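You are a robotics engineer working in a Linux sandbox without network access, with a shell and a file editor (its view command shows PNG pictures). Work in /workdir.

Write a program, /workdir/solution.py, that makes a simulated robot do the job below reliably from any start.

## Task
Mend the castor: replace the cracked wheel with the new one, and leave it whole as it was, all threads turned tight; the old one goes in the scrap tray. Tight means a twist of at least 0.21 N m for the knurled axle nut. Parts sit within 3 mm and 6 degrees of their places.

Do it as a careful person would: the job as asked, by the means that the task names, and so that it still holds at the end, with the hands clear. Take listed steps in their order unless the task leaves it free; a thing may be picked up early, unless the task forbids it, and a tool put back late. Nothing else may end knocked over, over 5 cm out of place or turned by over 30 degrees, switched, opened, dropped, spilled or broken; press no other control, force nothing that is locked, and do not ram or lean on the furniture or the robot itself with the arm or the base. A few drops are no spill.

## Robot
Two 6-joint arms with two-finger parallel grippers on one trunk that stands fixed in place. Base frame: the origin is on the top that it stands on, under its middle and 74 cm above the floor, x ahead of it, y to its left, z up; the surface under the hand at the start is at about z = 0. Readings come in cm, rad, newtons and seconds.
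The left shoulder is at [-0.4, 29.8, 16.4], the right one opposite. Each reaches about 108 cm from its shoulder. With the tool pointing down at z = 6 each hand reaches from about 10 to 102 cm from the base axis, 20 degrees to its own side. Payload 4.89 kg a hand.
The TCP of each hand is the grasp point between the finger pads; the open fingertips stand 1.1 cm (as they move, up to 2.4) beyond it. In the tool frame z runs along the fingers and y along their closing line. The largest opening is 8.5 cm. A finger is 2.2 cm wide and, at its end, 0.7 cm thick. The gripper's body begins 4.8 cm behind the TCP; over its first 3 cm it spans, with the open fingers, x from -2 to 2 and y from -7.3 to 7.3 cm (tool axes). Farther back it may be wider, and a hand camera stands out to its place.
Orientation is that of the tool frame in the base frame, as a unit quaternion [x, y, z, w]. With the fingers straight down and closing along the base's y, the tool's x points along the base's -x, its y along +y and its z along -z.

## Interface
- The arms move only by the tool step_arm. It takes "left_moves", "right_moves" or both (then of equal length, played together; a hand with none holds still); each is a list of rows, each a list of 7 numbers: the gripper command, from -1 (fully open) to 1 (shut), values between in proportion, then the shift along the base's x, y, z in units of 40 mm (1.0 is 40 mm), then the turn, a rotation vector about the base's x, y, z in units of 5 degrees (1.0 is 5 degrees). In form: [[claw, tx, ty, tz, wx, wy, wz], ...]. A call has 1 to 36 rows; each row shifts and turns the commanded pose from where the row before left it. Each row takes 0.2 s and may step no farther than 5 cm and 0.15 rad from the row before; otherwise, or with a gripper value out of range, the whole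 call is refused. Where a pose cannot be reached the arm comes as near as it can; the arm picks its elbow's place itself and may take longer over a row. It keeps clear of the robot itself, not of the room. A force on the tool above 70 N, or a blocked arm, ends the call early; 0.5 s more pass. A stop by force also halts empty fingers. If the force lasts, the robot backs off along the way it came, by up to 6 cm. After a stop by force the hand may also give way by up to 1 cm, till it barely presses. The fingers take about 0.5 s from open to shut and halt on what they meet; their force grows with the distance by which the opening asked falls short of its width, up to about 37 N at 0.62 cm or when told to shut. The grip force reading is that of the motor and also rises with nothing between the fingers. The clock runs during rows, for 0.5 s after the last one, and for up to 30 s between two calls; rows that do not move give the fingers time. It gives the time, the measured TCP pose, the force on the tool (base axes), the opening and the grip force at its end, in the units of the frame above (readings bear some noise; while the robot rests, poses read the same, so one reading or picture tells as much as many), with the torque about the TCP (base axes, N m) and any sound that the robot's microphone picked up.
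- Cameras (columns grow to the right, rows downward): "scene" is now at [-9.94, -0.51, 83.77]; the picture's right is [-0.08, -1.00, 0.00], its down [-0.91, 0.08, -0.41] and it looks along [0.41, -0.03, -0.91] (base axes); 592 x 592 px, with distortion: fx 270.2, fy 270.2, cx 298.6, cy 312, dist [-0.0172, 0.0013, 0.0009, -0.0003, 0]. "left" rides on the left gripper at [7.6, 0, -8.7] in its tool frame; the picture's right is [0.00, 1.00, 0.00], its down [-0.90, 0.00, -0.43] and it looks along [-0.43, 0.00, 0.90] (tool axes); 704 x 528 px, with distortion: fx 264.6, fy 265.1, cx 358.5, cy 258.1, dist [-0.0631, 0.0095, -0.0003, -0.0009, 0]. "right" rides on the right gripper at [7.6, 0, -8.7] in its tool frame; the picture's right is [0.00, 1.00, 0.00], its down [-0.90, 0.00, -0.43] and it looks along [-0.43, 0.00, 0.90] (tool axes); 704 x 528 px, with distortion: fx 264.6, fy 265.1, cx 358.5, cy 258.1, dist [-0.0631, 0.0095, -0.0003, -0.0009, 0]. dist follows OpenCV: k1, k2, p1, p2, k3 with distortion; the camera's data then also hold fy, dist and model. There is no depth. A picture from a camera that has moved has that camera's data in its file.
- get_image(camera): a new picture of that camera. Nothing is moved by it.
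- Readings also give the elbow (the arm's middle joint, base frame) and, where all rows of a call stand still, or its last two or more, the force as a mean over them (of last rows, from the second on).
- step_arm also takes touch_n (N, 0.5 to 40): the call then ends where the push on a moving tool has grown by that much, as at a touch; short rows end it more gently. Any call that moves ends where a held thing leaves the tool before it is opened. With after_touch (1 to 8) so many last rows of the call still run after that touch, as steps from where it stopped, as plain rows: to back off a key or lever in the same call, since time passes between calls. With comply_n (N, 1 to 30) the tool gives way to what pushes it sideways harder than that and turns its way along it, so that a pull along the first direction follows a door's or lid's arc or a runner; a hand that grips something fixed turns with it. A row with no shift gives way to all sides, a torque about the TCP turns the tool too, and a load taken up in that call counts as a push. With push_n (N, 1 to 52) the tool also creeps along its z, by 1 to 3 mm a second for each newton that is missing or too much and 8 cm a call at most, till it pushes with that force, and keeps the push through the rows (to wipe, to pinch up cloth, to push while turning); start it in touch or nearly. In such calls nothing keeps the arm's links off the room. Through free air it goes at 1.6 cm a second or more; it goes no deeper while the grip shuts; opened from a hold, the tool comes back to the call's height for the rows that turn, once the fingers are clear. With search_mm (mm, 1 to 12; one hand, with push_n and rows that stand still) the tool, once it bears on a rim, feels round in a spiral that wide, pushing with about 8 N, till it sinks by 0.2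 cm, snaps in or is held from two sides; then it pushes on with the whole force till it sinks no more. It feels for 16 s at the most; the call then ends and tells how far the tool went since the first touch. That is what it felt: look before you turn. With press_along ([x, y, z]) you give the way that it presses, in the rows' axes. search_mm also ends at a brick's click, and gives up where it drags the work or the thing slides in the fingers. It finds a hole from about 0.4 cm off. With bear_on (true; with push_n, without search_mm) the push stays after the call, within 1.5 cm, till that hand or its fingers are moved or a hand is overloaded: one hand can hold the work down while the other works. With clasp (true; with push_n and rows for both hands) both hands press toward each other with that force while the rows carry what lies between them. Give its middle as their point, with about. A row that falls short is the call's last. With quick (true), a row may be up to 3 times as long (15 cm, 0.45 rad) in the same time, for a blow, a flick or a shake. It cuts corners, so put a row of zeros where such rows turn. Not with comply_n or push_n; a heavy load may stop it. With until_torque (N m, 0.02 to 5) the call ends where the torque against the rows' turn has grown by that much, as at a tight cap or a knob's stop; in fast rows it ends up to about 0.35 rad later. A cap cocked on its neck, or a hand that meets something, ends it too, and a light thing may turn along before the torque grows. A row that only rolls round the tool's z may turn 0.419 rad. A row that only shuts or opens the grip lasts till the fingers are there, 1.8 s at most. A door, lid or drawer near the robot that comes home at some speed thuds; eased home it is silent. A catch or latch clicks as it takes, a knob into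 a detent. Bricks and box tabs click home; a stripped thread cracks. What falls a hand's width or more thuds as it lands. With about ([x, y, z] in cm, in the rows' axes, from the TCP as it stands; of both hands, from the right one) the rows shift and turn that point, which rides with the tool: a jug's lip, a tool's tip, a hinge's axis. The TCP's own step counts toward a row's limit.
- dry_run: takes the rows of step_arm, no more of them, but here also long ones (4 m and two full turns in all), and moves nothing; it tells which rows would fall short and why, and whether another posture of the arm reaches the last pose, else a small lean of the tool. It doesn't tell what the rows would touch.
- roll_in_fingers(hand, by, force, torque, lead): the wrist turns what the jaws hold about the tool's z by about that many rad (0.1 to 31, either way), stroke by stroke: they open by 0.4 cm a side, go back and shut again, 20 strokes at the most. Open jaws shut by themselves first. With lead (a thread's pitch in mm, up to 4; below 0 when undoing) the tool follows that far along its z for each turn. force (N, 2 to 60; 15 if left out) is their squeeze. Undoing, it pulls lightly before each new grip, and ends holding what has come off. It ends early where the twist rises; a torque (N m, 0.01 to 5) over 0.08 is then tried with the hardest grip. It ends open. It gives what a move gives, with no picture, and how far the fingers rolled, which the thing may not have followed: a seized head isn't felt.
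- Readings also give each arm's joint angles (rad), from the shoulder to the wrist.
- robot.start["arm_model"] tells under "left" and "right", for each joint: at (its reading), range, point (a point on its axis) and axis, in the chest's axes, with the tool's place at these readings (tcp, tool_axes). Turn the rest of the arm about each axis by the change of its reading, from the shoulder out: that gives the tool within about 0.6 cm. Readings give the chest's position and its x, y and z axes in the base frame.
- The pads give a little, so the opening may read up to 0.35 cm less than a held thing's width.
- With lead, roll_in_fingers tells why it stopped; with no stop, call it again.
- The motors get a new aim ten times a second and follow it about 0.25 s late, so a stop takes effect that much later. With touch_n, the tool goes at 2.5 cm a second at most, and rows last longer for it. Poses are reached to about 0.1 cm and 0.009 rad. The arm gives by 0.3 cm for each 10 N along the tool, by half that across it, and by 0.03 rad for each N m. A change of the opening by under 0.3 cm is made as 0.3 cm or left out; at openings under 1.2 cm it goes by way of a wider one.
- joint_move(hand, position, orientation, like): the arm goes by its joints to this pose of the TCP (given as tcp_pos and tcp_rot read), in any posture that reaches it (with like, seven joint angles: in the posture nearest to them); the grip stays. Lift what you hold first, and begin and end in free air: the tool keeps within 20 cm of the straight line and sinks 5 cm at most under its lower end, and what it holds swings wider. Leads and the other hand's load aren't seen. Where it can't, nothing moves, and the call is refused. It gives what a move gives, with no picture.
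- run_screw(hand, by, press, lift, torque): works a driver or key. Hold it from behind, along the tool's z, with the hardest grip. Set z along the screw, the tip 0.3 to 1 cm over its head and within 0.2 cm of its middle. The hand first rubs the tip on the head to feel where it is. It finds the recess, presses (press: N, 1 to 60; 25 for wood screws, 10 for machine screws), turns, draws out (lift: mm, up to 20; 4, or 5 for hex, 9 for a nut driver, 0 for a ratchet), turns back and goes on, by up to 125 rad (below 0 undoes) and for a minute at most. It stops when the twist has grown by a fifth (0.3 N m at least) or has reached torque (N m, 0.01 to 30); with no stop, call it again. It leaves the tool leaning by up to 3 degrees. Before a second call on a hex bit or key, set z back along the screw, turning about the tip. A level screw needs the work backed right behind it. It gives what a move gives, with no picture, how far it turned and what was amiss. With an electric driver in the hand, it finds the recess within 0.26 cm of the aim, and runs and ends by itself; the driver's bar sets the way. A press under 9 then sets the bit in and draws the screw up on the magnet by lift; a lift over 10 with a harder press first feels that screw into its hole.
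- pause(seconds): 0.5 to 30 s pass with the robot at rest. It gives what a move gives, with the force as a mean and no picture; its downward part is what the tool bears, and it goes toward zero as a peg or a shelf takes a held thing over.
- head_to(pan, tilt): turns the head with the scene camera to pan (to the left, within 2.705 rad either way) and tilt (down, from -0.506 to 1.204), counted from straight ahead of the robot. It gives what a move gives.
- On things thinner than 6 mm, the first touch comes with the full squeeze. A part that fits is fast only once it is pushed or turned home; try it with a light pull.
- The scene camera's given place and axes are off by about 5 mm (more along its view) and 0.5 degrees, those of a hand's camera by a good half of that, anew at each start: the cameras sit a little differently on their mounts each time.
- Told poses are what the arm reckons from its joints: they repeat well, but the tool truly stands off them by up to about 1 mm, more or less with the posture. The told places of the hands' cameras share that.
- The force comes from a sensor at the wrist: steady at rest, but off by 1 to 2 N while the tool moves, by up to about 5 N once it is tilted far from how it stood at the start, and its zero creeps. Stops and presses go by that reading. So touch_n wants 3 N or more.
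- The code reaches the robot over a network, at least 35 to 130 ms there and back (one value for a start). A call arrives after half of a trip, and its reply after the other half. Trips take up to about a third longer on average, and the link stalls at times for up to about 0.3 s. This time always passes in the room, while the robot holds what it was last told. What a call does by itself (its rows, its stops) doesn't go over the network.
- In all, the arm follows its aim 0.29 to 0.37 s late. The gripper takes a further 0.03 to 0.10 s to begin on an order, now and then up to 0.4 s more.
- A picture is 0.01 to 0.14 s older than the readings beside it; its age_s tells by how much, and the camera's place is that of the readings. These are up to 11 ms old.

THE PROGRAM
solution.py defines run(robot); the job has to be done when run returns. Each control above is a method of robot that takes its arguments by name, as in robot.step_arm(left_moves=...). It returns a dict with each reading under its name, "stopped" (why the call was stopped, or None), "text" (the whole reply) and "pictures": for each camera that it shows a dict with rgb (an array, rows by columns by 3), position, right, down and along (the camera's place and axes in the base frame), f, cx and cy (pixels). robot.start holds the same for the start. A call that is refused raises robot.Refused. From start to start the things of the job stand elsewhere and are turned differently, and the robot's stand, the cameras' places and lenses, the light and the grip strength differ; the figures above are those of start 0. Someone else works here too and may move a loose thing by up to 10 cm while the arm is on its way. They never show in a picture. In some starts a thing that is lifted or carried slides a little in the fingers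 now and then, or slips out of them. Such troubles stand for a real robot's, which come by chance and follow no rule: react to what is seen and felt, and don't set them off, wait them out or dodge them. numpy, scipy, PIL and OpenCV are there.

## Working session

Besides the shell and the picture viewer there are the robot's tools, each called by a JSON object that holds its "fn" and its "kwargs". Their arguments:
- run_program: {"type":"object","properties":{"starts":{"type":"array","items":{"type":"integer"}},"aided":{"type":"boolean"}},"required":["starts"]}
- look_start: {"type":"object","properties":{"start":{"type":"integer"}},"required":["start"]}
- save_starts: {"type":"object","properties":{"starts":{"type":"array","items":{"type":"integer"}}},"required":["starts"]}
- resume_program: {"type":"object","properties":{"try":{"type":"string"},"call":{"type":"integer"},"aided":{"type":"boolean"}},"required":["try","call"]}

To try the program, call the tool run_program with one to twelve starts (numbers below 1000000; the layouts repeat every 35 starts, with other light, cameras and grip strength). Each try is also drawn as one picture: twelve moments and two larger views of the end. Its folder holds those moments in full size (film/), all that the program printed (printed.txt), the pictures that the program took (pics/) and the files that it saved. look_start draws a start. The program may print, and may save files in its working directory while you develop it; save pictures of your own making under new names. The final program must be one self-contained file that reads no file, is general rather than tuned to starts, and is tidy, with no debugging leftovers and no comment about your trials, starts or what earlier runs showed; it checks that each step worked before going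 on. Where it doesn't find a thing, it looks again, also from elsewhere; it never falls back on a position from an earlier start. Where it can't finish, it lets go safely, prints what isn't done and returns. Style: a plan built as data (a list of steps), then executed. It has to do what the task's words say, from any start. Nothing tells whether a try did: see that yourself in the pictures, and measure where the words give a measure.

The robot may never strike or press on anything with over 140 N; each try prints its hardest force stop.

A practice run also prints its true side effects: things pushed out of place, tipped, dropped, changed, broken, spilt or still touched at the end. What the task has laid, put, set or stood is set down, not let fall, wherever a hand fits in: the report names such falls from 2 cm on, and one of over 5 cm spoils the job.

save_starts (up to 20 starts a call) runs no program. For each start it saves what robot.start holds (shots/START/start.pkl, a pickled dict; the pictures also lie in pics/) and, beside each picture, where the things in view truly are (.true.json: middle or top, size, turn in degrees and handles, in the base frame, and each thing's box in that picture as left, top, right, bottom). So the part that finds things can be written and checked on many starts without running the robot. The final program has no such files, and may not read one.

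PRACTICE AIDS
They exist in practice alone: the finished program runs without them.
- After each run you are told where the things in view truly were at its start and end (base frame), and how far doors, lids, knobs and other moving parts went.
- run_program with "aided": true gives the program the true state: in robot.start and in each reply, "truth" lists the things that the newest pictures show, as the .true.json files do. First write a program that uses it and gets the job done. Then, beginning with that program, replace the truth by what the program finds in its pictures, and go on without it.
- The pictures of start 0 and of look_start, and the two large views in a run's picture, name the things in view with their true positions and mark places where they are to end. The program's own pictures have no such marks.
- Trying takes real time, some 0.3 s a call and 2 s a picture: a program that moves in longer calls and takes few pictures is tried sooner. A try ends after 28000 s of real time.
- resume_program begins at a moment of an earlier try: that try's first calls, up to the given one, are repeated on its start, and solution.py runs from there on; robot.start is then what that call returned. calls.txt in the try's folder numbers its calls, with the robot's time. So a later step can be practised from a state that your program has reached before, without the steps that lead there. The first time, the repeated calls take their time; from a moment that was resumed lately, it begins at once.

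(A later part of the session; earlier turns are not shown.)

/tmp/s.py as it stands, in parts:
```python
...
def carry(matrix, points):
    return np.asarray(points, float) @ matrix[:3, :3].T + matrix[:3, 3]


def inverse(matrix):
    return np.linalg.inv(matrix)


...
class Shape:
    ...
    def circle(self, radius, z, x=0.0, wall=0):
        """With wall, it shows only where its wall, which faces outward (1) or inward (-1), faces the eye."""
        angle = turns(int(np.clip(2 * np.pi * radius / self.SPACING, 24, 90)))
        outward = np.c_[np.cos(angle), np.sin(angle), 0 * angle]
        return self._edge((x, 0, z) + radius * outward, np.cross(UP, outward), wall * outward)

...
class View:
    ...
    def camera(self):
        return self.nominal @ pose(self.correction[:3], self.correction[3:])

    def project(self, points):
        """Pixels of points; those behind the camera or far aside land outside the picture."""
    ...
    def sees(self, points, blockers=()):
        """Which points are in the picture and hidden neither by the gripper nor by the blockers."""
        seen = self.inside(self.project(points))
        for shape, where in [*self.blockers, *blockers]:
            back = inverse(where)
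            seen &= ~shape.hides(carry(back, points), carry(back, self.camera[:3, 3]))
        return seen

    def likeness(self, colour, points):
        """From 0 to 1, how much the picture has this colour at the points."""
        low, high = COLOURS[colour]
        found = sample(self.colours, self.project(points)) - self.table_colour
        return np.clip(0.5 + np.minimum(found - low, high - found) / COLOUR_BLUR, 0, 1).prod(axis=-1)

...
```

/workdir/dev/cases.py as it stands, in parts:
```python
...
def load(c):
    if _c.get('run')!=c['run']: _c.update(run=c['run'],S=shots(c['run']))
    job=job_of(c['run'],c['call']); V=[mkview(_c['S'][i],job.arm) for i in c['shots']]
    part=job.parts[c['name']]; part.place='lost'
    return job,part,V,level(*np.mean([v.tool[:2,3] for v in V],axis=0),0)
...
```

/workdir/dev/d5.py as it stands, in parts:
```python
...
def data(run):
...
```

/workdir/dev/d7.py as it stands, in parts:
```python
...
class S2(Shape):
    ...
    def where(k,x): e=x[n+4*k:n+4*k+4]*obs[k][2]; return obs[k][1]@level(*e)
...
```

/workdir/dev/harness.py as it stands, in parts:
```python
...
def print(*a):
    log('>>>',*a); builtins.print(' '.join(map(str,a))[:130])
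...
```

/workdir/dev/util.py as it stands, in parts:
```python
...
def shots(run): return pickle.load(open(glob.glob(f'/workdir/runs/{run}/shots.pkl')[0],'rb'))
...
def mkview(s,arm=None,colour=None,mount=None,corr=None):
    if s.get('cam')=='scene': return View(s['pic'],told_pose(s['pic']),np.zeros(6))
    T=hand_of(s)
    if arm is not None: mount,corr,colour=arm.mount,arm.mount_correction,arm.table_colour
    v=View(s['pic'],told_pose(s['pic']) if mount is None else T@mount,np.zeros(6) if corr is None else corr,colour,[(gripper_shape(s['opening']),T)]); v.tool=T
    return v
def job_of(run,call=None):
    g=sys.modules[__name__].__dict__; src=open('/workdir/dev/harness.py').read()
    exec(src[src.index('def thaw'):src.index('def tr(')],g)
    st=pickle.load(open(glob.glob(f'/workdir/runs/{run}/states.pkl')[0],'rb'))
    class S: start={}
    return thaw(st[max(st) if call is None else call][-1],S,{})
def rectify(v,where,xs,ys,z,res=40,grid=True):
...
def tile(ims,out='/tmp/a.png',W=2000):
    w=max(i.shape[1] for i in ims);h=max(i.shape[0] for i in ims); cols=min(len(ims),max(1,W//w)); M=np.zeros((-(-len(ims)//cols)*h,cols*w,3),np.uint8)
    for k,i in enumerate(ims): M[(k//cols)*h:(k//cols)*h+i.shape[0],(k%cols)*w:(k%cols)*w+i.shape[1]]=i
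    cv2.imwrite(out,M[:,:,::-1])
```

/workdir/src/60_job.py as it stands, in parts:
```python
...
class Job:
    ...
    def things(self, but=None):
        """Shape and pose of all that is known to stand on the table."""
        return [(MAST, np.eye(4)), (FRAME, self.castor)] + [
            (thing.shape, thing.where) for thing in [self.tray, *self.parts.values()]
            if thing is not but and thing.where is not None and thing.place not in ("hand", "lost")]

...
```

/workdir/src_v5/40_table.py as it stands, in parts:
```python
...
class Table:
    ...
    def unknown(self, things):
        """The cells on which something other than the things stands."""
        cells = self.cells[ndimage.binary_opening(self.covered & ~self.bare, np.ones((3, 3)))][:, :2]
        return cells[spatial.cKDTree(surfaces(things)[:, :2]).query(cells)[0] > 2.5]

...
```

{"fn": "run_program", "kwargs": {"starts": [136,137,138,139,140,141,142,143,144,145,146,147], "aided": true}}

```text
start 136: the program ran to its end; ended at 866 s after 585 calls; force stops 0; side effects: none; picture: runs/041_start136/film.png
truly, at the start (base frame, cm): new wheel middle [46.5, -20.7, 1.4], turned -176.0 degrees; brake block middle [29.1, -14.7, 6.0], turned -45.0 degrees; outer wheel middle [28.3, -15.6, 7.7], turned -45.0 degrees; thread guard middle [28.3, -15.6, 8.8], turned -45.0 degrees; fork plate middle [31.0, -12.8, 10.2], turned -45.0 degrees; knurled axle nut middle [28.3, -15.6, 11.4], turned -45.0 degrees; cracked wheel middle [28.3, -15.6, 4.3], turned -45.0 degrees; scrap tray top [8.1, 13.1, 0.4], turned -45.0 degrees; leaflet middle [48.8, 6.0, 13.3], turned -45.0 degrees
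truly, at the end (base frame, cm): new wheel middle [28.3, -15.5, 4.3], turned -174.0 degrees; outer wheel middle [28.3, -15.6, 7.7], turned -52.0 degrees; thread guard middle [28.3, -15.5, 8.8], turned -45.0 degrees; fork plate middle [31.0, -12.9, 10.2], turned -45.0 degrees; thick washer middle [28.3, -15.6, 10.4], turned 44.0 degrees; knurled axle nut middle [28.3, -15.6, 11.4], turned 107.0 degrees; cracked wheel middle [8.2, 13.3, 1.8], turned -81.0 degrees; scrap tray top [8.1, 13.1, 0.4], turned -45.0 degrees; leaflet middle [48.8, 6.0, 13.3], turned -45.0 degrees
Trouble in the step 'screw on the nut': stopped in row 7 (right hand): the held thing left the tool; the commanded pose is now the
inspect nut table [ 36.6 -34.4   0.8] 0 true ([36.6, -34.4, 0.8], 0)
The castor is mended.

start 137: the program ran to its end; ended at 768 s after 553 calls; force stops 0; side effects: none; picture: runs/041_start137/film.png
truly, at the start (base frame, cm): new wheel middle [43.4, -25.0, 1.4], turned -158.0 degrees; brake block middle [29.1, -14.7, 6.0], turned -45.0 degrees; outer wheel middle [28.3, -15.6, 7.7], turned -45.0 degrees; thread guard middle [28.3, -15.6, 8.8], turned -45.0 degrees; fork plate middle [31.0, -12.8, 10.2], turned -45.0 degrees; knurled axle nut middle [28.3, -15.6, 11.4], turned -45.0 degrees; cracked wheel middle [28.3, -15.6, 4.3], turned -45.0 degrees; scrap tray top [8.1, 13.1, 0.4], turned -45.0 degrees; leaflet middle [52.5, 2.0, 13.3], turned -51.0 degrees
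truly, at the end (base frame, cm): new wheel middle [28.3, -15.5, 4.3], turned -158.0 degrees; brake block middle [29.1, -14.8, 6.0], turned -45.0 degrees; outer wheel middle [28.3, -15.5, 7.7], turned -45.0 degrees; thread guard middle [28.3, -15.6, 8.8], turned -45.0 degrees; fork plate middle [31.0, -12.8, 10.2], turned -45.0 degrees; knurled axle nut middle [28.3, -15.6, 11.4], turned -173.0 degrees; cracked wheel middle [8.3, 13.2, 1.8], turned -75.0 degrees; scrap tray top [8.1, 13.1, 0.4], turned -45.0 degrees; leaflet middle [52.5, 2.0, 13.3], turned -51.0 degrees
The castor is mended.

start 138: the program ran to its end; ended at 3770 s after 1726 calls; force stops 0; side effects: none; picture: runs/041_start138/film.png
truly, at the start (base frame, cm): new wheel middle [40.6, -30.9, 1.4], turned 101.0 degrees; brake block middle [29.1, -14.7, 6.0], turned -45.0 degrees; outer wheel middle [28.3, -15.6, 7.7], turned -45.0 degrees; thread guard middle [28.3, -15.6, 8.8], turned -45.0 degrees; fork plate middle [31.0, -12.8, 10.2], turned -45.0 degrees; knurled axle nut middle [28.3, -15.6, 11.4], turned -45.0 degrees; cracked wheel middle [28.3, -15.6, 4.3], turned -45.0 degrees; scrap tray top [8.1, 13.1, 0.4], turned -45.0 degrees; leaflet middle [52.0, 4.3, 13.3], turned -43.0 degrees
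truly, at the end (base frame, cm): new wheel middle [40.6, -30.9, 1.4], turned 101.0 degrees; brake block middle [29.1, -14.7, 6.0], turned -45.0 degrees; outer wheel middle [28.3, -15.6, 7.7], turned -45.0 degrees; thread guard middle [28.3, -15.5, 8.8], turned -45.0 degrees; fork plate middle [31.0, -12.8, 10.2], turned -45.0 degrees; thick washer middle [27.0, -18.5, 8.9], turned 13.0 degrees; knurled axle nut middle [52.9, -29.9, 0.8], turned 39.0 degrees; cracked wheel middle [28.3, -15.6, 4.3], turned -45.0 degrees; scrap tray top [8.1, 13.1, 0.4], turned -45.0 degrees; scrap tray middle [8.1, 13.1, 2.0], turned -45.0 degrees; leaflet middle [52.9, 4.2, 13.3], turned -42.0 degrees
Trouble in the step 'take off the washer': stopped in row 1 (right hand): the held thing left the tool; the commanded pose is now 
inspect washer astray [40.2 23.7  1.1] 93 true ([27.0, -18.5, 8.9], 139)
Trouble in the step 'take off the washer': the hand can't get at the washer
inspect washer astray [50.1 -5.3  1.2] 54 true ([27.0, -18.5, 8.9], 139)
Trouble in the step 'take off the washer': the hand can't get at the washer
inspect washer astray [49.6 -6.3  1.8] 61 true ([27.0, -18.5, 8.9], 139)
Trouble in the step 'take off the washer': the hand can't get at the washer
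inspect washer astray [50.8 -7.1  2. ] 60 true ([27.0, -18.5, 8.9], 139)
Trouble in the step 'take off the washer': the hand can't get at the washer
inspect washer astray [31.2 10.3  1.3] 60 true ([27.0, -18.5, 8.9], 139)
Trouble in the step 'take off the washer': the hand can't get at the washer
inspect washer astray [ 55.  -10.9   1.7] 58 true ([27.0, -18.5, 8.9], 139)
Trouble in the step 'take off the washer': the hand can't get at the washer
inspect washer astray [38.8 23.6  1.8] 95 true ([27.0, -18.5, 8.9], 139)
Trouble in the step 'take off the washer': the jaws didn't shut on the washer
inspect washer astray [54.2 -9.7  1.2] 54 true ([27.0, -18.5, 8.9], 139)
Trouble in the step 'take off the washer': the hand can't get at the washer
inspect washer astray [34.6  7.4  1.2] 109 true ([27.0, -18.5, 8.9], 139)
Trouble in the step 'take off the washer': the hand can't get at the washer
inspect washer astray [32.3  9.6  1.1] 108 true ([27.0, -18.5, 8.9], 139)
Trouble in the step 'take off the washer': the hand can't get at the washer
inspect washer astray [ 57.5 -13.7   1.5] 81 true ([27.0, -18.5, 8.9], 139)
Trouble in the step 'take off the washer': the jaws didn't shut on the washer
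inspect washer astray [37.9 21.3  1.6] 93 true ([27.0, -18.5, 8.9], 139)
Trouble in the step 'take off the washer': the jaws didn't shut on the washer
inspect washer astray [30.5 11.2  2.2] 95 true ([27.0, -18.5, 8.9], 139)
Trouble in the step 'take off the washer': the jaws didn't shut on the washer
Not done: take off the washer; take off the fork plate; take off the thread guard; take off the outer wheel; take off the brake bl

start 139: the program ran to its end; ended at 830 s after 569 calls; force stops 0; side effects: none; picture: runs/041_start139/film.png
truly, at the start (base frame, cm): new wheel middle [31.2, -31.5, 1.4], turned 56.0 degrees; brake block middle [29.1, -14.7, 6.0], turned -45.0 degrees; outer wheel middle [28.3, -15.6, 7.7], turned -45.0 degrees; thread guard middle [28.3, -15.6, 8.8], turned -45.0 degrees; fork plate middle [31.0, -12.8, 10.2], turned -45.0 degrees; thick washer middle [28.3, -15.6, 10.4], turned -45.0 degrees; knurled axle nut middle [28.3, -15.6, 11.4], turned -45.0 degrees; cracked wheel middle [28.3, -15.6, 4.3], turned -45.0 degrees; scrap tray top [8.1, 13.1, 0.4], turned -45.0 degrees; leaflet middle [57.7, -0.8, 13.3], turned -41.0 degrees
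truly, at the end (base frame, cm): new wheel middle [28.3, -15.6, 4.3], turned 57.0 degrees; brake block middle [29.1, -14.7, 6.0], turned -45.0 degrees; outer wheel middle [28.3, -15.5, 7.7], turned -45.0 degrees; thread guard middle [28.3, -15.5, 8.8], turned -45.0 degrees; fork plate middle [31.0, -12.9, 10.2], turned -45.0 degrees; knurled axle nut middle [28.3, -15.6, 11.4], turned -175.0 degrees; cracked wheel middle [8.2, 13.2, 1.8], turned -75.0 degrees; scrap tray top [8.1, 13.1, 0.4], turned -45.0 degrees; leaflet middle [57.7, -0.8, 13.3], turned -41.0 degrees
Trouble in the step 'screw on the nut': the nut has moved
The castor is mended.

start 140: the program ran to its end; ended at 809 s after 557 calls; force stops 0; side effects: none; picture: runs/041_start140/film.png
truly, at the start (base frame, cm): new wheel middle [55.9, -29.0, 1.4], turned -50.0 degrees; brake block middle [29.1, -14.7, 6.0], turned -45.0 degrees; outer wheel middle [28.3, -15.6, 7.7], turned -45.0 degrees; thread guard middle [28.3, -15.6, 8.8], turned -45.0 degrees; fork plate middle [31.0, -12.8, 10.2], turned -45.0 degrees; thick washer middle [28.3, -15.6, 10.4], turned -45.0 degrees; knurled axle nut middle [28.3, -15.6, 11.4], turned -45.0 degrees; cracked wheel middle [28.3, -15.6, 4.3], turned -45.0 degrees; scrap tray top [8.1, 13.1, 0.4], turned -45.0 degrees; leaflet middle [50.8, 2.6, 13.3], turned -48.0 degrees
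truly, at the end (base frame, cm): new wheel middle [28.3, -15.5, 4.3], turned -50.0 degrees; outer wheel middle [28.3, -15.6, 7.7], turned -45.0 degrees; thread guard middle [28.3, -15.6, 8.8], turned -45.0 degrees; fork plate middle [31.0, -12.9, 10.2], turned -45.0 degrees; thick washer middle [28.2, -15.6, 10.4], turned 45.0 degrees; knurled axle nut middle [28.3, -15.6, 11.4], turned -169.0 degrees; cracked wheel middle [8.1, 13.3, 1.8], turned -45.0 degrees; scrap tray top [8.1, 13.1, 0.4], turned -45.0 degrees; leaflet middle [50.8, 2.6, 13.3], turned -48.0 degrees
The castor is mended.

start 141: the program ran to its end; ended at 947 s after 633 calls; force stops 0; side effects: none; picture: runs/041_start141/film.png
truly, at the start (base frame, cm): new wheel middle [61.9, -32.1, 1.4], turned -77.0 degrees; brake block middle [29.1, -14.7, 6.0], turned -45.0 degrees; outer wheel middle [28.3, -15.6, 7.7], turned -45.0 degrees; thread guard middle [28.3, -15.6, 8.8], turned -45.0 degrees; fork plate middle [31.0, -12.8, 10.2], turned -45.0 degrees; thick washer middle [28.3, -15.6, 10.4], turned -45.0 degrees; knurled axle nut middle [28.3, -15.6, 11.4], turned -45.0 degrees; cracked wheel middle [28.3, -15.6, 4.3], turned -45.0 degrees; scrap tray top [8.1, 13.1, 0.4], turned -45.0 degrees; leaflet middle [52.7, 2.7, 13.3], turned -49.0 degrees
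truly, at the end (base frame, cm): new wheel middle [28.3, -15.5, 4.3], turned -78.0 degrees; brake block middle [29.1, -14.7, 6.0], turned -45.0 degrees; outer wheel middle [28.2, -15.6, 7.7], turned -53.0 degrees; thread guard middle [28.3, -15.6, 8.8], turned -45.0 degrees; fork plate middle [31.0, -12.9, 10.2], turned -45.0 degrees; thick washer middle [28.3, -15.5, 10.4], turned 45.0 degrees; knurled axle nut middle [28.3, -15.6, 11.4], turned -173.0 degrees; cracked wheel middle [8.0, 13.3, 1.8], turned 41.0 degrees; scrap tray top [8.1, 13.1, 0.4], turned -45.0 degrees; leaflet middle [52.7, 2.7, 13.3], turned -49.0 degrees
Trouble in the step 'put the cracked wheel in the scrap tray': stopped in row 10 (right hand): the held thing left the tool; the c
inspect cracked wheel seat [ 28.3 -15.6   4.2] 0 true ([28.3, -15.5, 4.3], 0)
inspect brake block table [22.3 27.3  1. ] 0 true ([22.3, 27.3, 1.0], 0)
The castor is mended.

start 142: the program ran to its end; ended at 794 s after 568 calls; force stops 0; side effects: none; picture: runs/041_start142/film.png
truly, at the start (base frame, cm): new wheel middle [48.7, -30.1, 1.4], turned -4.0 degrees; brake block middle [29.1, -14.7, 6.0], turned -45.0 degrees; outer wheel middle [28.3, -15.6, 7.7], turned -45.0 degrees; thread guard middle [28.3, -15.6, 8.8], turned -45.0 degrees; fork plate middle [31.0, -12.8, 10.2], turned -45.0 degrees; thick washer middle [28.3, -15.6, 10.4], turned -45.0 degrees; knurled axle nut middle [28.3, -15.6, 11.4], turned -45.0 degrees; cracked wheel middle [28.3, -15.6, 4.3], turned -45.0 degrees; scrap tray top [8.1, 13.1, 0.4], turned -45.0 degrees; leaflet middle [56.2, -1.6, 13.3], turned -42.0 degrees
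truly, at the end (base frame, cm): new wheel middle [28.3, -15.6, 4.3], turned -4.0 degrees; outer wheel middle [28.3, -15.6, 7.7], turned -45.0 degrees; thread guard middle [28.3, -15.5, 8.8], turned -45.0 degrees; fork plate middle [31.0, -12.8, 10.2], turned -45.0 degrees; thick washer middle [28.3, -15.6, 10.4], turned 45.0 degrees; knurled axle nut middle [28.3, -15.6, 11.4], turned 170.0 degrees; cracked wheel middle [8.3, 13.3, 1.8], turned -45.0 degrees; scrap tray top [8.1, 13.1, 0.4], turned -45.0 degrees; leaflet middle [56.2, -1.6, 13.3], turned -42.0 degrees
The castor is mended.

start 143: the program ran to its end; ended at 819 s after 572 calls; force stops 0; side effects: none; picture: runs/041_start143/film.png
truly, at the start (base frame, cm): new wheel middle [44.2, -13.0, 1.4], turned -147.0 degrees; brake block middle [29.1, -14.7, 6.0], turned -45.0 degrees; outer wheel middle [28.3, -15.6, 7.7], turned -45.0 degrees; thread guard middle [28.3, -15.6, 8.8], turned -45.0 degrees; fork plate middle [31.0, -12.8, 10.2], turned -45.0 degrees; thick washer middle [28.3, -15.6, 10.4], turned -45.0 degrees; knurled axle nut middle [28.3, -15.6, 11.4], turned -45.0 degrees; cracked wheel middle [28.3, -15.6, 4.3], turned -45.0 degrees; scrap tray top [8.1, 13.1, 0.4], turned -45.0 degrees; leaflet middle [50.5, 8.3, 13.3], turned -44.0 degrees
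truly, at the end (base frame, cm): new wheel middle [28.3, -15.6, 4.3], turned -91.0 degrees; brake block middle [29.1, -14.7, 6.0], turned -45.0 degrees; outer wheel middle [28.3, -15.6, 7.7], turned -45.0 degrees; thread guard middle [28.3, -15.6, 8.8], turned -45.0 degrees; fork plate middle [31.1, -12.9, 10.2], turned -45.0 degrees; thick washer middle [28.3, -15.6, 10.4], turned 45.0 degrees; knurled axle nut middle [28.3, -15.6, 11.4], turned -166.0 degrees; cracked wheel middle [8.3, 13.2, 1.8], turned -75.0 degrees; scrap tray top [8.1, 13.1, 0.4], turned -45.0 degrees; leaflet middle [50.5, 8.3, 13.3], turned -44.0 degrees
The castor is mended.

start 144: the program ran to its end; ended at 1896 s after 1020 calls; force stops 0; side effects: none; picture: runs/041_start144/film.png
truly, at the start (base frame, cm): new wheel middle [42.9, -27.9, 1.4], turned 2.0 degrees; outer wheel middle [28.3, -15.6, 7.7], turned -45.0 degrees; thread guard middle [28.3, -15.6, 8.8], turned -45.0 degrees; fork plate middle [31.0, -12.8, 10.2], turned -45.0 degrees; knurled axle nut middle [28.3, -15.6, 11.4], turned -45.0 degrees; cracked wheel middle [28.3, -15.6, 4.3], turned -45.0 degrees; scrap tray top [8.1, 13.1, 0.4], turned -45.0 degrees; leaflet middle [50.1, 8.3, 13.3], turned -46.0 degrees
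truly, at the end (base frame, cm): new wheel middle [28.3, -15.5, 4.3], turned 6.0 degrees; brake block middle [29.1, -14.7, 6.0], turned -45.0 degrees; outer wheel middle [28.3, -15.5, 7.7], turned -72.0 degrees; thread guard middle [28.3, -15.5, 8.8], turned -46.0 degrees; fork plate middle [31.0, -12.9, 10.2], turned -45.0 degrees; knurled axle nut middle [28.3, -15.6, 11.4], turned -173.0 degrees; cracked wheel middle [8.3, 13.3, 1.8], turned -75.0 degrees; scrap tray top [8.1, 13.1, 0.4], turned -45.0 degrees; leaflet middle [50.7, 9.1, 13.3], turned -45.0 degrees
Trouble in the step 'take off the washer': stopped in row 4 (right hand): the held thing left the tool; the commanded pose is now 
inspect washer astray [48.9 -3.9  1.3] 90 true ([28.2, -13.9, 10.8], 22)
Trouble in the step 'take off the washer': the fingers didn't get down round the washer
inspect washer astray [51.2 -5.7  1.3] 90 true ([28.2, -13.9, 10.8], 22)
Trouble in the step 'take off the washer': the hand can't get at the washer
inspect washer seat [ 28.3 -15.5  10.4] 0 true ([28.2, -13.9, 10.8], 22)
Trouble in the step 'take off the washer': the jaws didn't shut on the washer
inspect washer astray [48.3 -3.   1.6] 101 true ([26.1, -12.0, 8.4], 0)
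Trouble in the step 'take off the washer': the fingers didn't get down round the washer
inspect washer astray [47.3 -1.   1.2] 54 true ([26.1, -12.0, 8.4], 0)
Trouble in the step 'take off the washer': the hand can't get at the washer
inspect washer astray [48.7 -3.   1.3] 90 true ([26.1, -12.0, 8.4], 0)
Trouble in the step 'take off the washer': the fingers didn't get down round the washer
inspect washer astray [51.3 -5.6  1.5] 95 true ([26.1, -12.0, 8.4], 0)
Trouble in the step 'take off the washer': the hand can't get at the washer
inspect washer astray [50.2 -4.5  1.4] 81 true ([26.1, -12.0, 8.4], 0)
Trouble in the step 'take off the washer': the jaws didn't shut on the washer
inspect washer astray [47.6 -1.4  1.2] 81 true ([26.1, -12.0, 8.4], 0)
Trouble in the step 'take off the washer': the fingers didn't get down round the washer
inspect washer astray [ 26.1 -11.9   8.3] 0 true ([26.1, -12.0, 8.4], 0)
Trouble in the step 'take off the outer wheel': stopped in row 7 (right hand): the held thing left the tool; the commanded pose is
inspect outer wheel seat [ 28.3 -15.5   7.6] 0 true ([28.2, -15.6, 7.7], 0)
Trouble in the step 'fit the outer wheel': stopped in row 3 (right hand): the held thing left the tool; the commanded pose is now 
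inspect outer wheel table [ 37.9 -49.2   1.4] 0 true ([37.9, -49.2, 1.4], 0)
Trouble in the step 'fit the outer wheel': stopped in row 6 (right hand): the held thing left the tool; the commanded pose is now 
inspect outer wheel table [ 38.1 -49.2   1.4] 0 true ([38.0, -49.2, 1.4], 0)
The castor is mended.

start 145: the program ran to its end; ended at 966 s after 618 calls; force stops 0; side effects: none; picture: runs/041_start145/film.png
truly, at the start (base frame, cm): new wheel middle [35.8, -27.1, 1.4], turned -167.0 degrees; brake block middle [29.1, -14.7, 6.0], turned -45.0 degrees; outer wheel middle [28.3, -15.6, 7.7], turned -45.0 degrees; thread guard middle [28.3, -15.6, 8.8], turned -45.0 degrees; fork plate middle [31.0, -12.8, 10.2], turned -45.0 degrees; thick washer middle [28.3, -15.6, 10.4], turned -45.0 degrees; knurled axle nut middle [28.3, -15.6, 11.4], turned -45.0 degrees; cracked wheel middle [28.3, -15.6, 4.3], turned -45.0 degrees; scrap tray top [8.1, 13.1, 0.4], turned -45.0 degrees; leaflet middle [50.0, 4.9, 13.3], turned -50.0 degrees
truly, at the end (base frame, cm): new wheel middle [28.3, -15.6, 4.3], turned -168.0 degrees; outer wheel middle [28.3, -15.6, 7.7], turned -46.0 degrees; thread guard middle [28.3, -15.6, 8.8], turned -44.0 degrees; fork plate middle [31.0, -12.8, 10.2], turned -45.0 degrees; knurled axle nut middle [28.3, -15.6, 11.4], turned -174.0 degrees; cracked wheel middle [8.3, 13.3, 1.8], turned -75.0 degrees; scrap tray top [8.1, 13.1, 0.4], turned -45.0 degrees; leaflet middle [50.0, 4.9, 13.3], turned -50.0 degrees
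inspect fork plate table [ 52.8 -38.3   0.7] 0 true ([52.8, -38.3, 0.8], 0)
Trouble in the step 'fit the brake block': the brake block has moved
Trouble in the step 'fit the brake block': the brake block has moved
Trouble in the step 'fit the fork plate': stopped in row 11 (right hand): the held thing left the tool; the commanded pose is now 
inspect fork plate table [ 41.4 -23.    0.7] 0 true ([41.5, -22.9, 0.8], 0)
The castor is mended.

start 146: the program ran to its end; ended at 835 s after 563 calls; force stops 0; side effects: none; picture: runs/041_start146/film.png
truly, at the start (base frame, cm): new wheel middle [37.9, -40.5, 1.4], turned 106.0 degrees; brake block middle [29.1, -14.7, 6.0], turned -45.0 degrees; outer wheel middle [28.3, -15.6, 7.7], turned -45.0 degrees; thread guard middle [28.3, -15.6, 8.8], turned -45.0 degrees; fork plate middle [31.0, -12.8, 10.2], turned -45.0 degrees; thick washer middle [28.3, -15.6, 10.4], turned -45.0 degrees; knurled axle nut middle [28.3, -15.6, 11.4], turned -45.0 degrees; cracked wheel middle [28.3, -15.6, 4.3], turned -45.0 degrees; scrap tray top [8.1, 13.1, 0.4], turned -45.0 degrees; leaflet middle [53.8, -1.8, 13.3], turned -56.0 degrees
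truly, at the end (base frame, cm): new wheel middle [28.3, -15.6, 4.3], turned 106.0 degrees; brake block middle [29.1, -14.7, 6.0], turned -45.0 degrees; outer wheel middle [28.3, -15.6, 7.7], turned -45.0 degrees; thread guard middle [28.3, -15.6, 8.8], turned -45.0 degrees; fork plate middle [31.1, -12.8, 10.2], turned -45.0 degrees; knurled axle nut middle [28.3, -15.6, 11.4], turned 156.0 degrees; cracked wheel middle [8.0, 13.2, 1.8], turned 40.0 degrees; scrap tray top [8.1, 13.1, 0.4], turned -45.0 degrees; leaflet middle [53.8, -1.8, 13.3], turned -56.0 degrees
Trouble in the step 'take off the nut': stopped in row 19 (right hand): the held thing left the tool; the commanded pose is now th
inspect nut table [ 41.6 -23.9   0.8] 0 true ([41.7, -23.9, 0.8], 0)
The castor is mended.

start 147: the program ran to its end; ended at 870 s after 580 calls; force stops 0; side effects: none; picture: runs/041_start147/film.png
truly, at the start (base frame, cm): new wheel middle [17.4, 4.3, 1.4], turned 24.0 degrees; outer wheel middle [26.9, 14.1, 7.7], turned -135.0 degrees; thread guard middle [26.9, 14.1, 8.8], turned -135.0 degrees; fork plate middle [29.6, 11.4, 10.2], turned -135.0 degrees; knurled axle nut middle [26.9, 14.1, 11.4], turned -135.0 degrees; cracked wheel middle [26.9, 14.1, 4.3], turned -135.0 degrees; scrap tray top [55.5, 34.3, 0.4], turned -135.0 degrees; leaflet middle [52.8, -3.7, 13.3], turned -138.0 degrees; scrap tray middle [55.5, 34.3, 2.0], turned -135.0 degrees
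truly, at the end (base frame, cm): new wheel middle [26.9, 14.1, 4.3], turned 25.0 degrees; outer wheel middle [26.8, 14.1, 7.7], turned -135.0 degrees; thread guard middle [26.9, 14.2, 8.8], turned -135.0 degrees; fork plate middle [29.6, 11.4, 10.2], turned -135.0 degrees; knurled axle nut middle [26.9, 14.1, 11.4], turned 55.0 degrees; cracked wheel middle [55.7, 34.1, 1.8], turned -135.0 degrees; leaflet middle [52.8, -3.7, 13.3], turned -138.0 degrees
Trouble in the step 'take off the brake block': stopped in row 7 (left hand): the held thing left the tool; the commanded pose is 
inspect brake block seat [27.6 13.3  6. ] 0 true ([27.7, 13.3, 6.2], 4)
The castor is mended.
```

```bash
cd /workdir && for s in 138 144; do grep -v -E "align|colours|search" runs/041_start$s/log.txt | awk '/STEP 5 /{f=1} f{print; n++} n>30{exit}' | cut -c1-260; echo; done; echo; grep -h "held thing left" runs/03[1-9]*/log.txt runs/04*/log.txt | grep Trouble | sed "s/.*step '\(.*\)': stopped in.*/\1/" | sort | uniq -c | sort -rn
```

```text
STATE STEP 5 take off the washer after call 107
  #108 t182 r2  [53.0, -29.96, 17.99] y0.784 t0.002 F [-0.3, 0.0, -0.5] Tz -0.01 o 3.92  
  #109 t185 r13  [28.4, -15.58, 18.0] y-0.788 t0.004 F [0.5, 0.5, 0.2] Tz 0.01 o 3.92  
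  #110 t186 r1  [28.42, -15.56, 14.42] y-0.788 t0.004 F [-0.2, 0.6, 0.9] Tz 0.03 o 3.92  
  #111 t187 r1  [28.39, -15.57, 14.08] y-0.788 t0.004 F [0.0, 0.1, 0.8] Tz 0.02 o 3.92  
  #112 t188 r1  [28.39, -15.57, 13.79] y-0.788 t0.004 F [0.0, -0.1, 0.4] Tz 0.03 o 3.92  
  #113 t189 r1  [28.37, -15.66, 13.49] y-0.788 t0.004 F [0.3, -0.1, 0.7] Tz 0.02 o 3.92  
  #114 t192 r14 {'touch_n': 4.0} [28.39, -15.64, 12.36] y-0.788 t0.004 F [0.2, 0.6, 1.0] Tz 0.02 o 3.92 the force on the tool changed by as much 
  #115 t194 r1  [28.4, -15.65, 12.58] y-0.788 t0.004 F [0.5, 0.6, 0.0] Tz 0.02 o 3.92  
  #116 t195 r2  [28.39, -15.66, 12.58] y-0.788 t0.008 F [0.2, -0.2, 0.5] Tz 0.03 o 2.55  
  #117 t197 r5 {'touch_n': 15} [28.38, -15.66, 14.89] y-0.788 t0.008 F [-0.6, -0.1, -0.9] Tz -0.01 o 2.55  
  #118 t198 r1  [28.4, -15.66, 18.0] y-0.789 t0.002 F [0.2, 0.0, 0.6] Tz 0.0 o 0.0 the held thing left the tool; the comman 
>>> Trouble in the step 'take off the washer': stopped in row 1 (right hand): the held thing left the tool; the commanded pose is now the measured one
STATE recover after call 118
  #120 t200 r2  [28.41, -15.66, 17.99] y-0.789 t0.004 F [0.1, -0.2, 0.0] Tz -0.01 o 8.53  
STATE inspect after call 120
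  #122 t203 r6  [28.41, -15.64, 17.98] y-1.629 t0.003 F [-0.2, -0.2, 0.5] Tz 0.0 o 8.53  
  #124 image right (shot 13)
  #126 t208 r18  [28.4, -15.62, 18.01] y0.472 t0.003 F [0.2, 0.2, -0.3] Tz 0.01 o 8.53  
  #128 image right (shot 14)
  #130 t214 r18  [28.39, -15.6, 17.96] y2.572 t0.002 F [0.8, -0.4, -0.2] Tz 0.01 o 8.53  
  #132 image right (shot 15)
     FALLEN 3 []
     FALLEN 3 []
  #134 t241 r18  [28.75, -15.42, 32.07] y0.476 t0.006 F [-0.2, 0.4, -0.4] Tz 0.0 o 8.53  
  #136 image right (shot 16)
     FALLEN 1 [(True, 41, [70.7, -9.0, 1.1], 42), (False, 45, [70.5, -8.8, 1.1], 43), (False, 45, [56.5, -13.6, 1.1], 54), (False, 45, [54.4, -11.7, 1.1], 54)]
STATE inspect after call 136
  #138 t250 r14  [39.88, -13.82, 18.03] y-1.012 t0.006 F [0.0, -0.2, 0.6] Tz 0.02 o 8.53  
  #140 image right (shot 17)
  #142 t257 r21  [43.64, -13.19, 18.05] y1.063 t0.004 F [-0.5, 0.2, 0.4] Tz 0.01 o 8.53  

STATE STEP 5 take off the washer after call 107
  #108 t183 r2  [34.98, -37.97, 18.02] y0.780 t0.002 F [0.9, -0.1, -1.0] Tz -0.02 o 4.0  
  #109 t186 r12  [28.22, -15.52, 18.04] y-0.790 t0.004 F [0.7, 0.0, 0.0] Tz -0.01 o 4.0  
  #110 t187 r1  [28.21, -15.52, 14.44] y-0.789 t0.004 F [1.0, 0.3, 0.5] Tz 0.01 o 4.0  
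  #111 t188 r1  [28.2, -15.51, 14.09] y-0.789 t0.004 F [0.5, 0.0, 0.7] Tz 0.0 o 4.0  
  #112 t189 r1  [28.22, -15.48, 13.79] y-0.789 t0.004 F [0.7, 0.1, 0.0] Tz 0.0 o 4.0  
  #113 t190 r1  [28.25, -15.49, 13.4] y-0.789 t0.004 F [0.1, -0.3, 0.8] Tz 0.02 o 4.0  
  #114 t194 r14 {'touch_n': 4.0} [28.28, -15.51, 12.34] y-0.789 t0.004 F [-0.2, -0.1, 0.7] Tz 0.01 o 3.97 the force on the tool changed by as much 
  #115 t195 r1  [28.29, -15.5, 12.53] y-0.789 t0.004 F [-0.1, -0.1, 0.0] Tz 0.01 o 4.0  
  #116 t196 r2  [28.3, -15.49, 12.55] y-0.788 t0.007 F [0.9, -0.3, -0.2] Tz -0.01 o 2.57  
  #117 t198 r5 {'touch_n': 15} [28.26, -15.48, 14.87] y-0.788 t0.007 F [-0.1, 0.5, 0.2] Tz -0.02 o 2.57  
  #118 t199 r1  [28.25, -15.56, 17.99] y-0.789 t0.002 F [0.9, 0.2, -0.6] Tz -0.02 o 2.57  
  #120 image right (shot 13)
     in hand [-0.006  0.018 -0.003] [-0.     0.006  0.   ]
     TRUTH thick washer [28.3, -15.6, 15.8] yaw -45.0 tilt 0 [15.6, 16.1]
  #122 t202 r16  [28.27, -11.21, 18.01] y-0.415 t0.004 F [0.9, 0.2, -0.4] Tz 0.01 o 0.0 the held thing left the tool; the comman 
>>> Trouble in the step 'take off the washer': stopped in row 4 (right hand): the held thing left the tool; the commanded pose is now the measured one
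STATE recover after call 122
  #124 t205 r2  [28.27, -11.17, 17.99] y-0.415 t0.003 F [0.8, -0.1, -0.1] Tz 0.01 o 8.49  
STATE inspect after call 124
  #126 t208 r9  [28.28, -11.17, 17.97] y-1.510 t0.004 F [0.6, 0.2, 0.5] Tz 0.0 o 8.49  
  #128 image right (shot 14)
  #130 t214 r18  [28.26, -11.19, 17.98] y0.584 t0.006 F [0.4, 0.1, 0.4] Tz -0.01 o 8.49  
  #132 image right (shot 15)
  #134 t220 r18  [28.25, -11.18, 17.98] y2.686 t0.006 F [-0.4, -0.2, 0.1] Tz -0.01 o 8.49  
  #136 image right (shot 16)
     FALLEN 3 [(False, 112, [28.3, -13.7, 10.6], 22), (False, 101, [28.3, -13.8, 10.5], 20), (False, 97, [28.3, -13.7, 10.5], 21), (False, 97, [28.3, -13.7, 10.6], 20)]
     FALLEN 3 [(True, 103, [46.9, -1.5, 1.1], 54), (True, 67, [46.3, -1.6, 1.9], 55), (False, 51, [37.4, 7.4, 1.1], 54), (False, 41, [37.3, 7.6, 0.9], 54)]
STATE inspect after call 136
  #138 t243 r6  [40.68, -6.22, 18.0] y-2.951 t0.006 F [-0.1, 0.2, 0.0] Tz 0.0 o 8.49  
  #140 image right (shot 17)


      9 take off the washer
      4 take off the nut
      4 screw on the nut
      3 take off the outer wheel
      3 fit the fork plate
      2 fit the washer
      2 fit the thread guard
      2 fit the outer wheel
      2 fit the brake block
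      1 take off the fork plate
      1 take off the brake block
      1 put what is in the hand on the table
      1 put the cracked wheel in the scrap tray
      1 fit the new wheel
```

```bash
cd /workdir && cat > /tmp/v1.py <<'EOF'
import sys; sys.path.insert(0,'/workdir/dev')
import util; from util import *
ims=[]
for run,call,idx,true in (('041_start138',120,(13,14,15),(27.0,-18.5,8.9)),('041_start144',124,(14,15,16),(28.2,-13.9,10.8))):
    job=job_of(run,call); S=shots(run)
    for i in idx:
        v=mkview(S[i],job.arm); p=v.project(np.array([true]))[0]; k=4; h=50
        M=np.array([[k,0,-k*(p[0]-h)],[0,k,-k*(p[1]-h)]]); ims.append(np.clip(cv2.warpAffine(v.rgb,M,(400,400),flags=cv2.INTER_CUBIC),0,255).astype(np.uint8))
    v=mkview(S[idx[0]],job.arm); 
    best=max((mkview(S[i],job.arm) for i in idx),key=lambda v:v.sees(np.array([[48.,-3,0],[38,8,0],[55,-10,0]])).sum()+0.01*v.camera[0,3])
    im=rectify(best,np.eye(4),(28,68),(-18,22),0,res=10,grid=False)
    for c in job.table.unknown.data:
        if 28<c[0]<68 and -18<c[1]<22: cv2.circle(im,(int((c[0]-28)*10),int((22-c[1])*10)),1,(255,0,0),-1)
    for c in [(46.9,-1.5),(48.9,-3.9),(51.2,-5.7),(37.4,7.4),(50.1,-5.3),(55,-10.9),(31.2,10.3)]: cv2.circle(im,(int((c[0]-28)*10),int((22-c[1])*10)),4,(0,0,255),1)
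    ims.append(im)
tile(ims,W=1600)
EOF
python3 /tmp/v1.py
```

```text
(no output)
```

View /tmp/a.png

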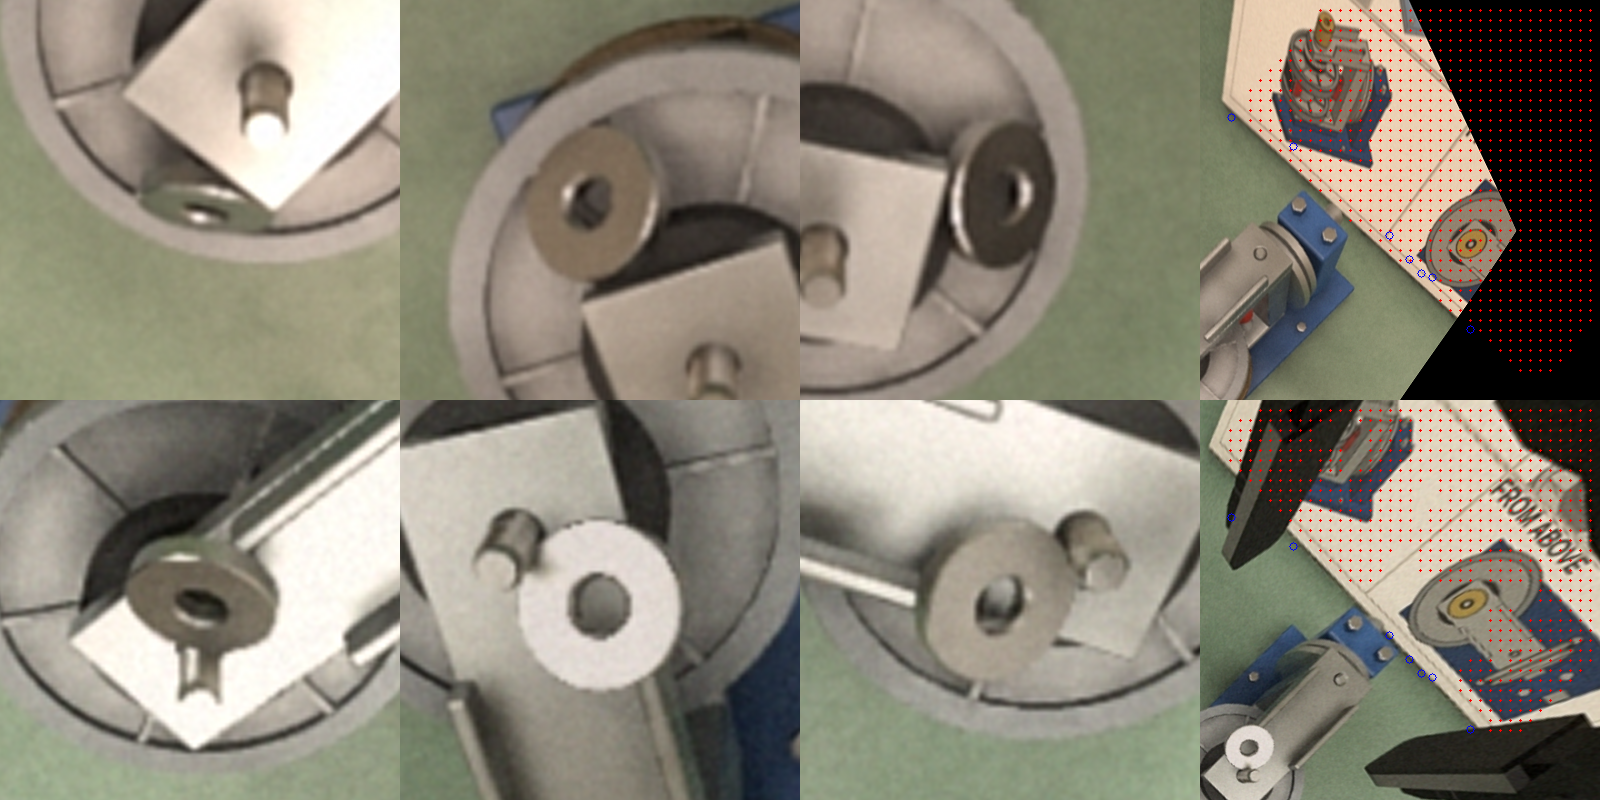

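```bash
cd /workdir && cat > /tmp/v2.py <<'EOF'
import sys; sys.path.insert(0,'/workdir/dev')
import util; from util import *
ims=[]
for run in ('041_start138','041_start144','041_start147'):
    S=shots(run); st=pickle.load(open(f'/workdir/runs/{run}/states.pkl','rb')); call=[c for c,(i,w,f) in st.items() if w.startswith('STEP 4')][0]
    job=job_of(run,call); print([(s['tag'],s['cam']) for s in S[:10]])
    for i in (0,1,2,3,4,6):
        v=mkview(S[i],job.arm if i>4 else None); T=job.castor
        im=rectify(v,T,(10,43),(-16.5,16.5),0,res=10,grid=False)
        for c in carry(inverse(T),np.c_[job.table.unknown.data,0*job.table.unknown.data[:,0]]):
            if 10<c[0]<43 and abs(c[1])<16.5: cv2.circle(im,(int((c[0]-10)*10),int((16.5-c[1])*10)),1,(255,0,0),-1)
        cv2.putText(im,S[i]['cam'],(3,14),0,0.5,(255,255,0),1); ims.append(im)
tile(ims,W=1990)
EOF
python3 /tmp/v2.py
```

```text
[('2 find the castor', 'left'), ('4 find the castor', 'right'), ('5 find the castor', 'scene'), ('9 find the new wheel and the scrap tray', 'right'), ('10 find the new wheel and the scrap tray', 'scene'), ('13 measure the castor', 'right'), ('16 measure the castor', 'right'), ('19 measure the castor', 'right'), ('22 measure the castor', 'right'), ('94 take off the nut', 'right')]
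[('2 find the castor', 'left'), ('4 find the castor', 'right'), ('5 find the castor', 'scene'), ('9 find the new wheel and the scrap tray', 'right'), ('10 find the new wheel and the scrap tray', 'scene'), ('13 measure the castor', 'right'), ('16 measure the castor', 'right'), ('19 measure the castor', 'right'), ('22 measure the castor', 'right'), ('94 take off the nut', 'right')]
[('2 find the castor', 'left'), ('4 find the castor', 'right'), ('5 find the castor', 'scene'), ('9 find the new wheel and the scrap tray', 'left'), ('10 find the new wheel and the scrap tray', 'scene'), ('13 measure the castor', 'left'), ('16 measure the castor', 'left'), ('19 measure the castor', 'left'), ('22 measure the castor', 'left'), ('94 take off the nut', 'left')]
```

View /tmp/a.png

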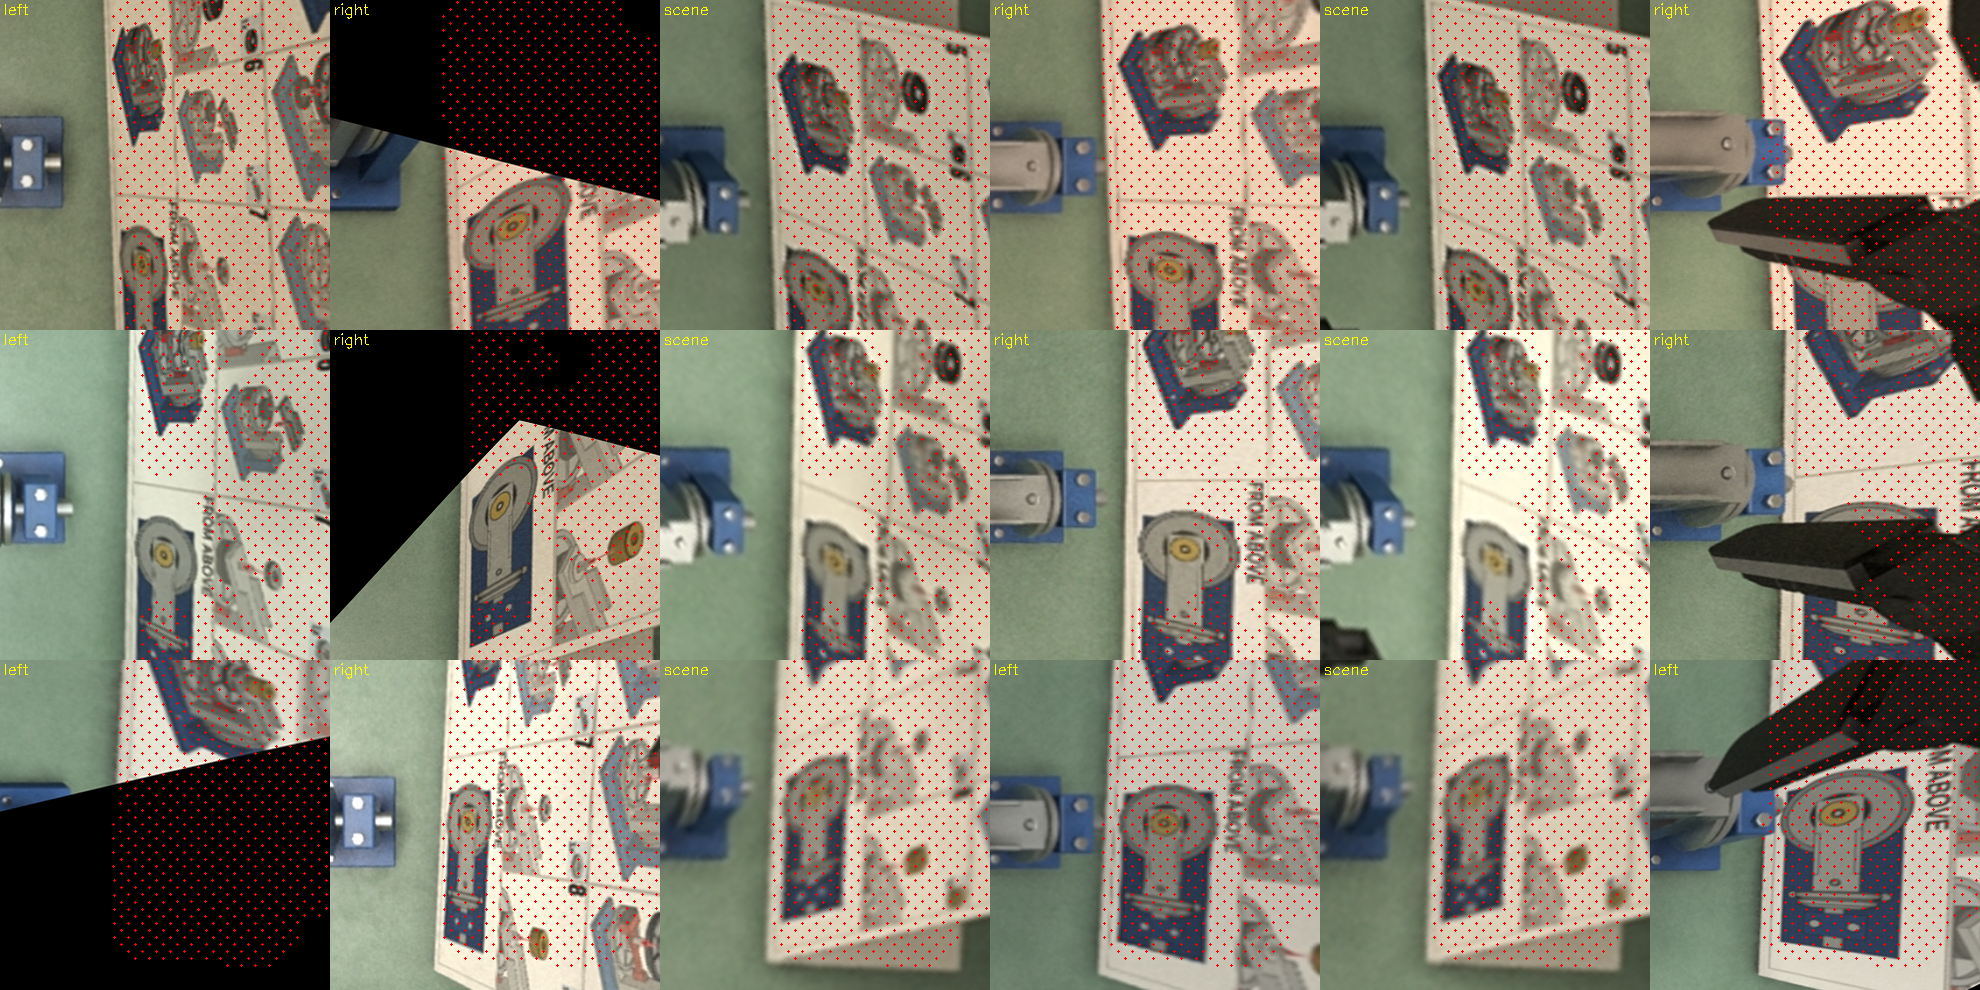

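```bash
cd /workdir && cat > /tmp/v3.py <<'EOF'
import sys,os; sys.path.insert(0,'/workdir/dev')
import util; from util import *
ims=[]
for d in sorted(glob.glob('/workdir/runs/04[01]*')+glob.glob('/workdir/runs/036*')):
    run=os.path.basename(d)
    S=shots(run)[:5]; st=pickle.load(open(f'/workdir/runs/{run}/states.pkl','rb')); call=[c for c,(i,w,f) in st.items() if w.startswith('STEP 3')][0]
    job=job_of(run,call); T=job.table; n=0; b=0
    for s in S:
        v=mkview(s); seen=v.sees(T.cells.reshape(-1,3),job.things()).reshape(T.bare.shape); n=n+seen; b=b+(seen&(v.likeness('table',T.cells)>0.5))
    im=np.zeros(T.bare.shape+(3,),np.uint8); im[n>0]=(90,90,90); im[b>0]=(255,60,60); im[(b>0.3*n)]=(255,255,0); im[b>0.4*n]=(40,140,40)
    w=job.parts['new wheel'].where[:2,3]; im[int(w[0]+15)-1:int(w[0]+15)+2,int(w[1]+80)-1:int(w[1]+80)+2]=255
    im=cv2.resize(im[::-1,::-1],None,fx=2,fy=2,interpolation=cv2.INTER_NEAREST); cv2.putText(im,run[-3:],(3,14),0,0.5,(255,255,255),1); ims.append(im)
tile(ims,W=1990)
EOF
python3 /tmp/v3.py
```

```text
(no output)
```

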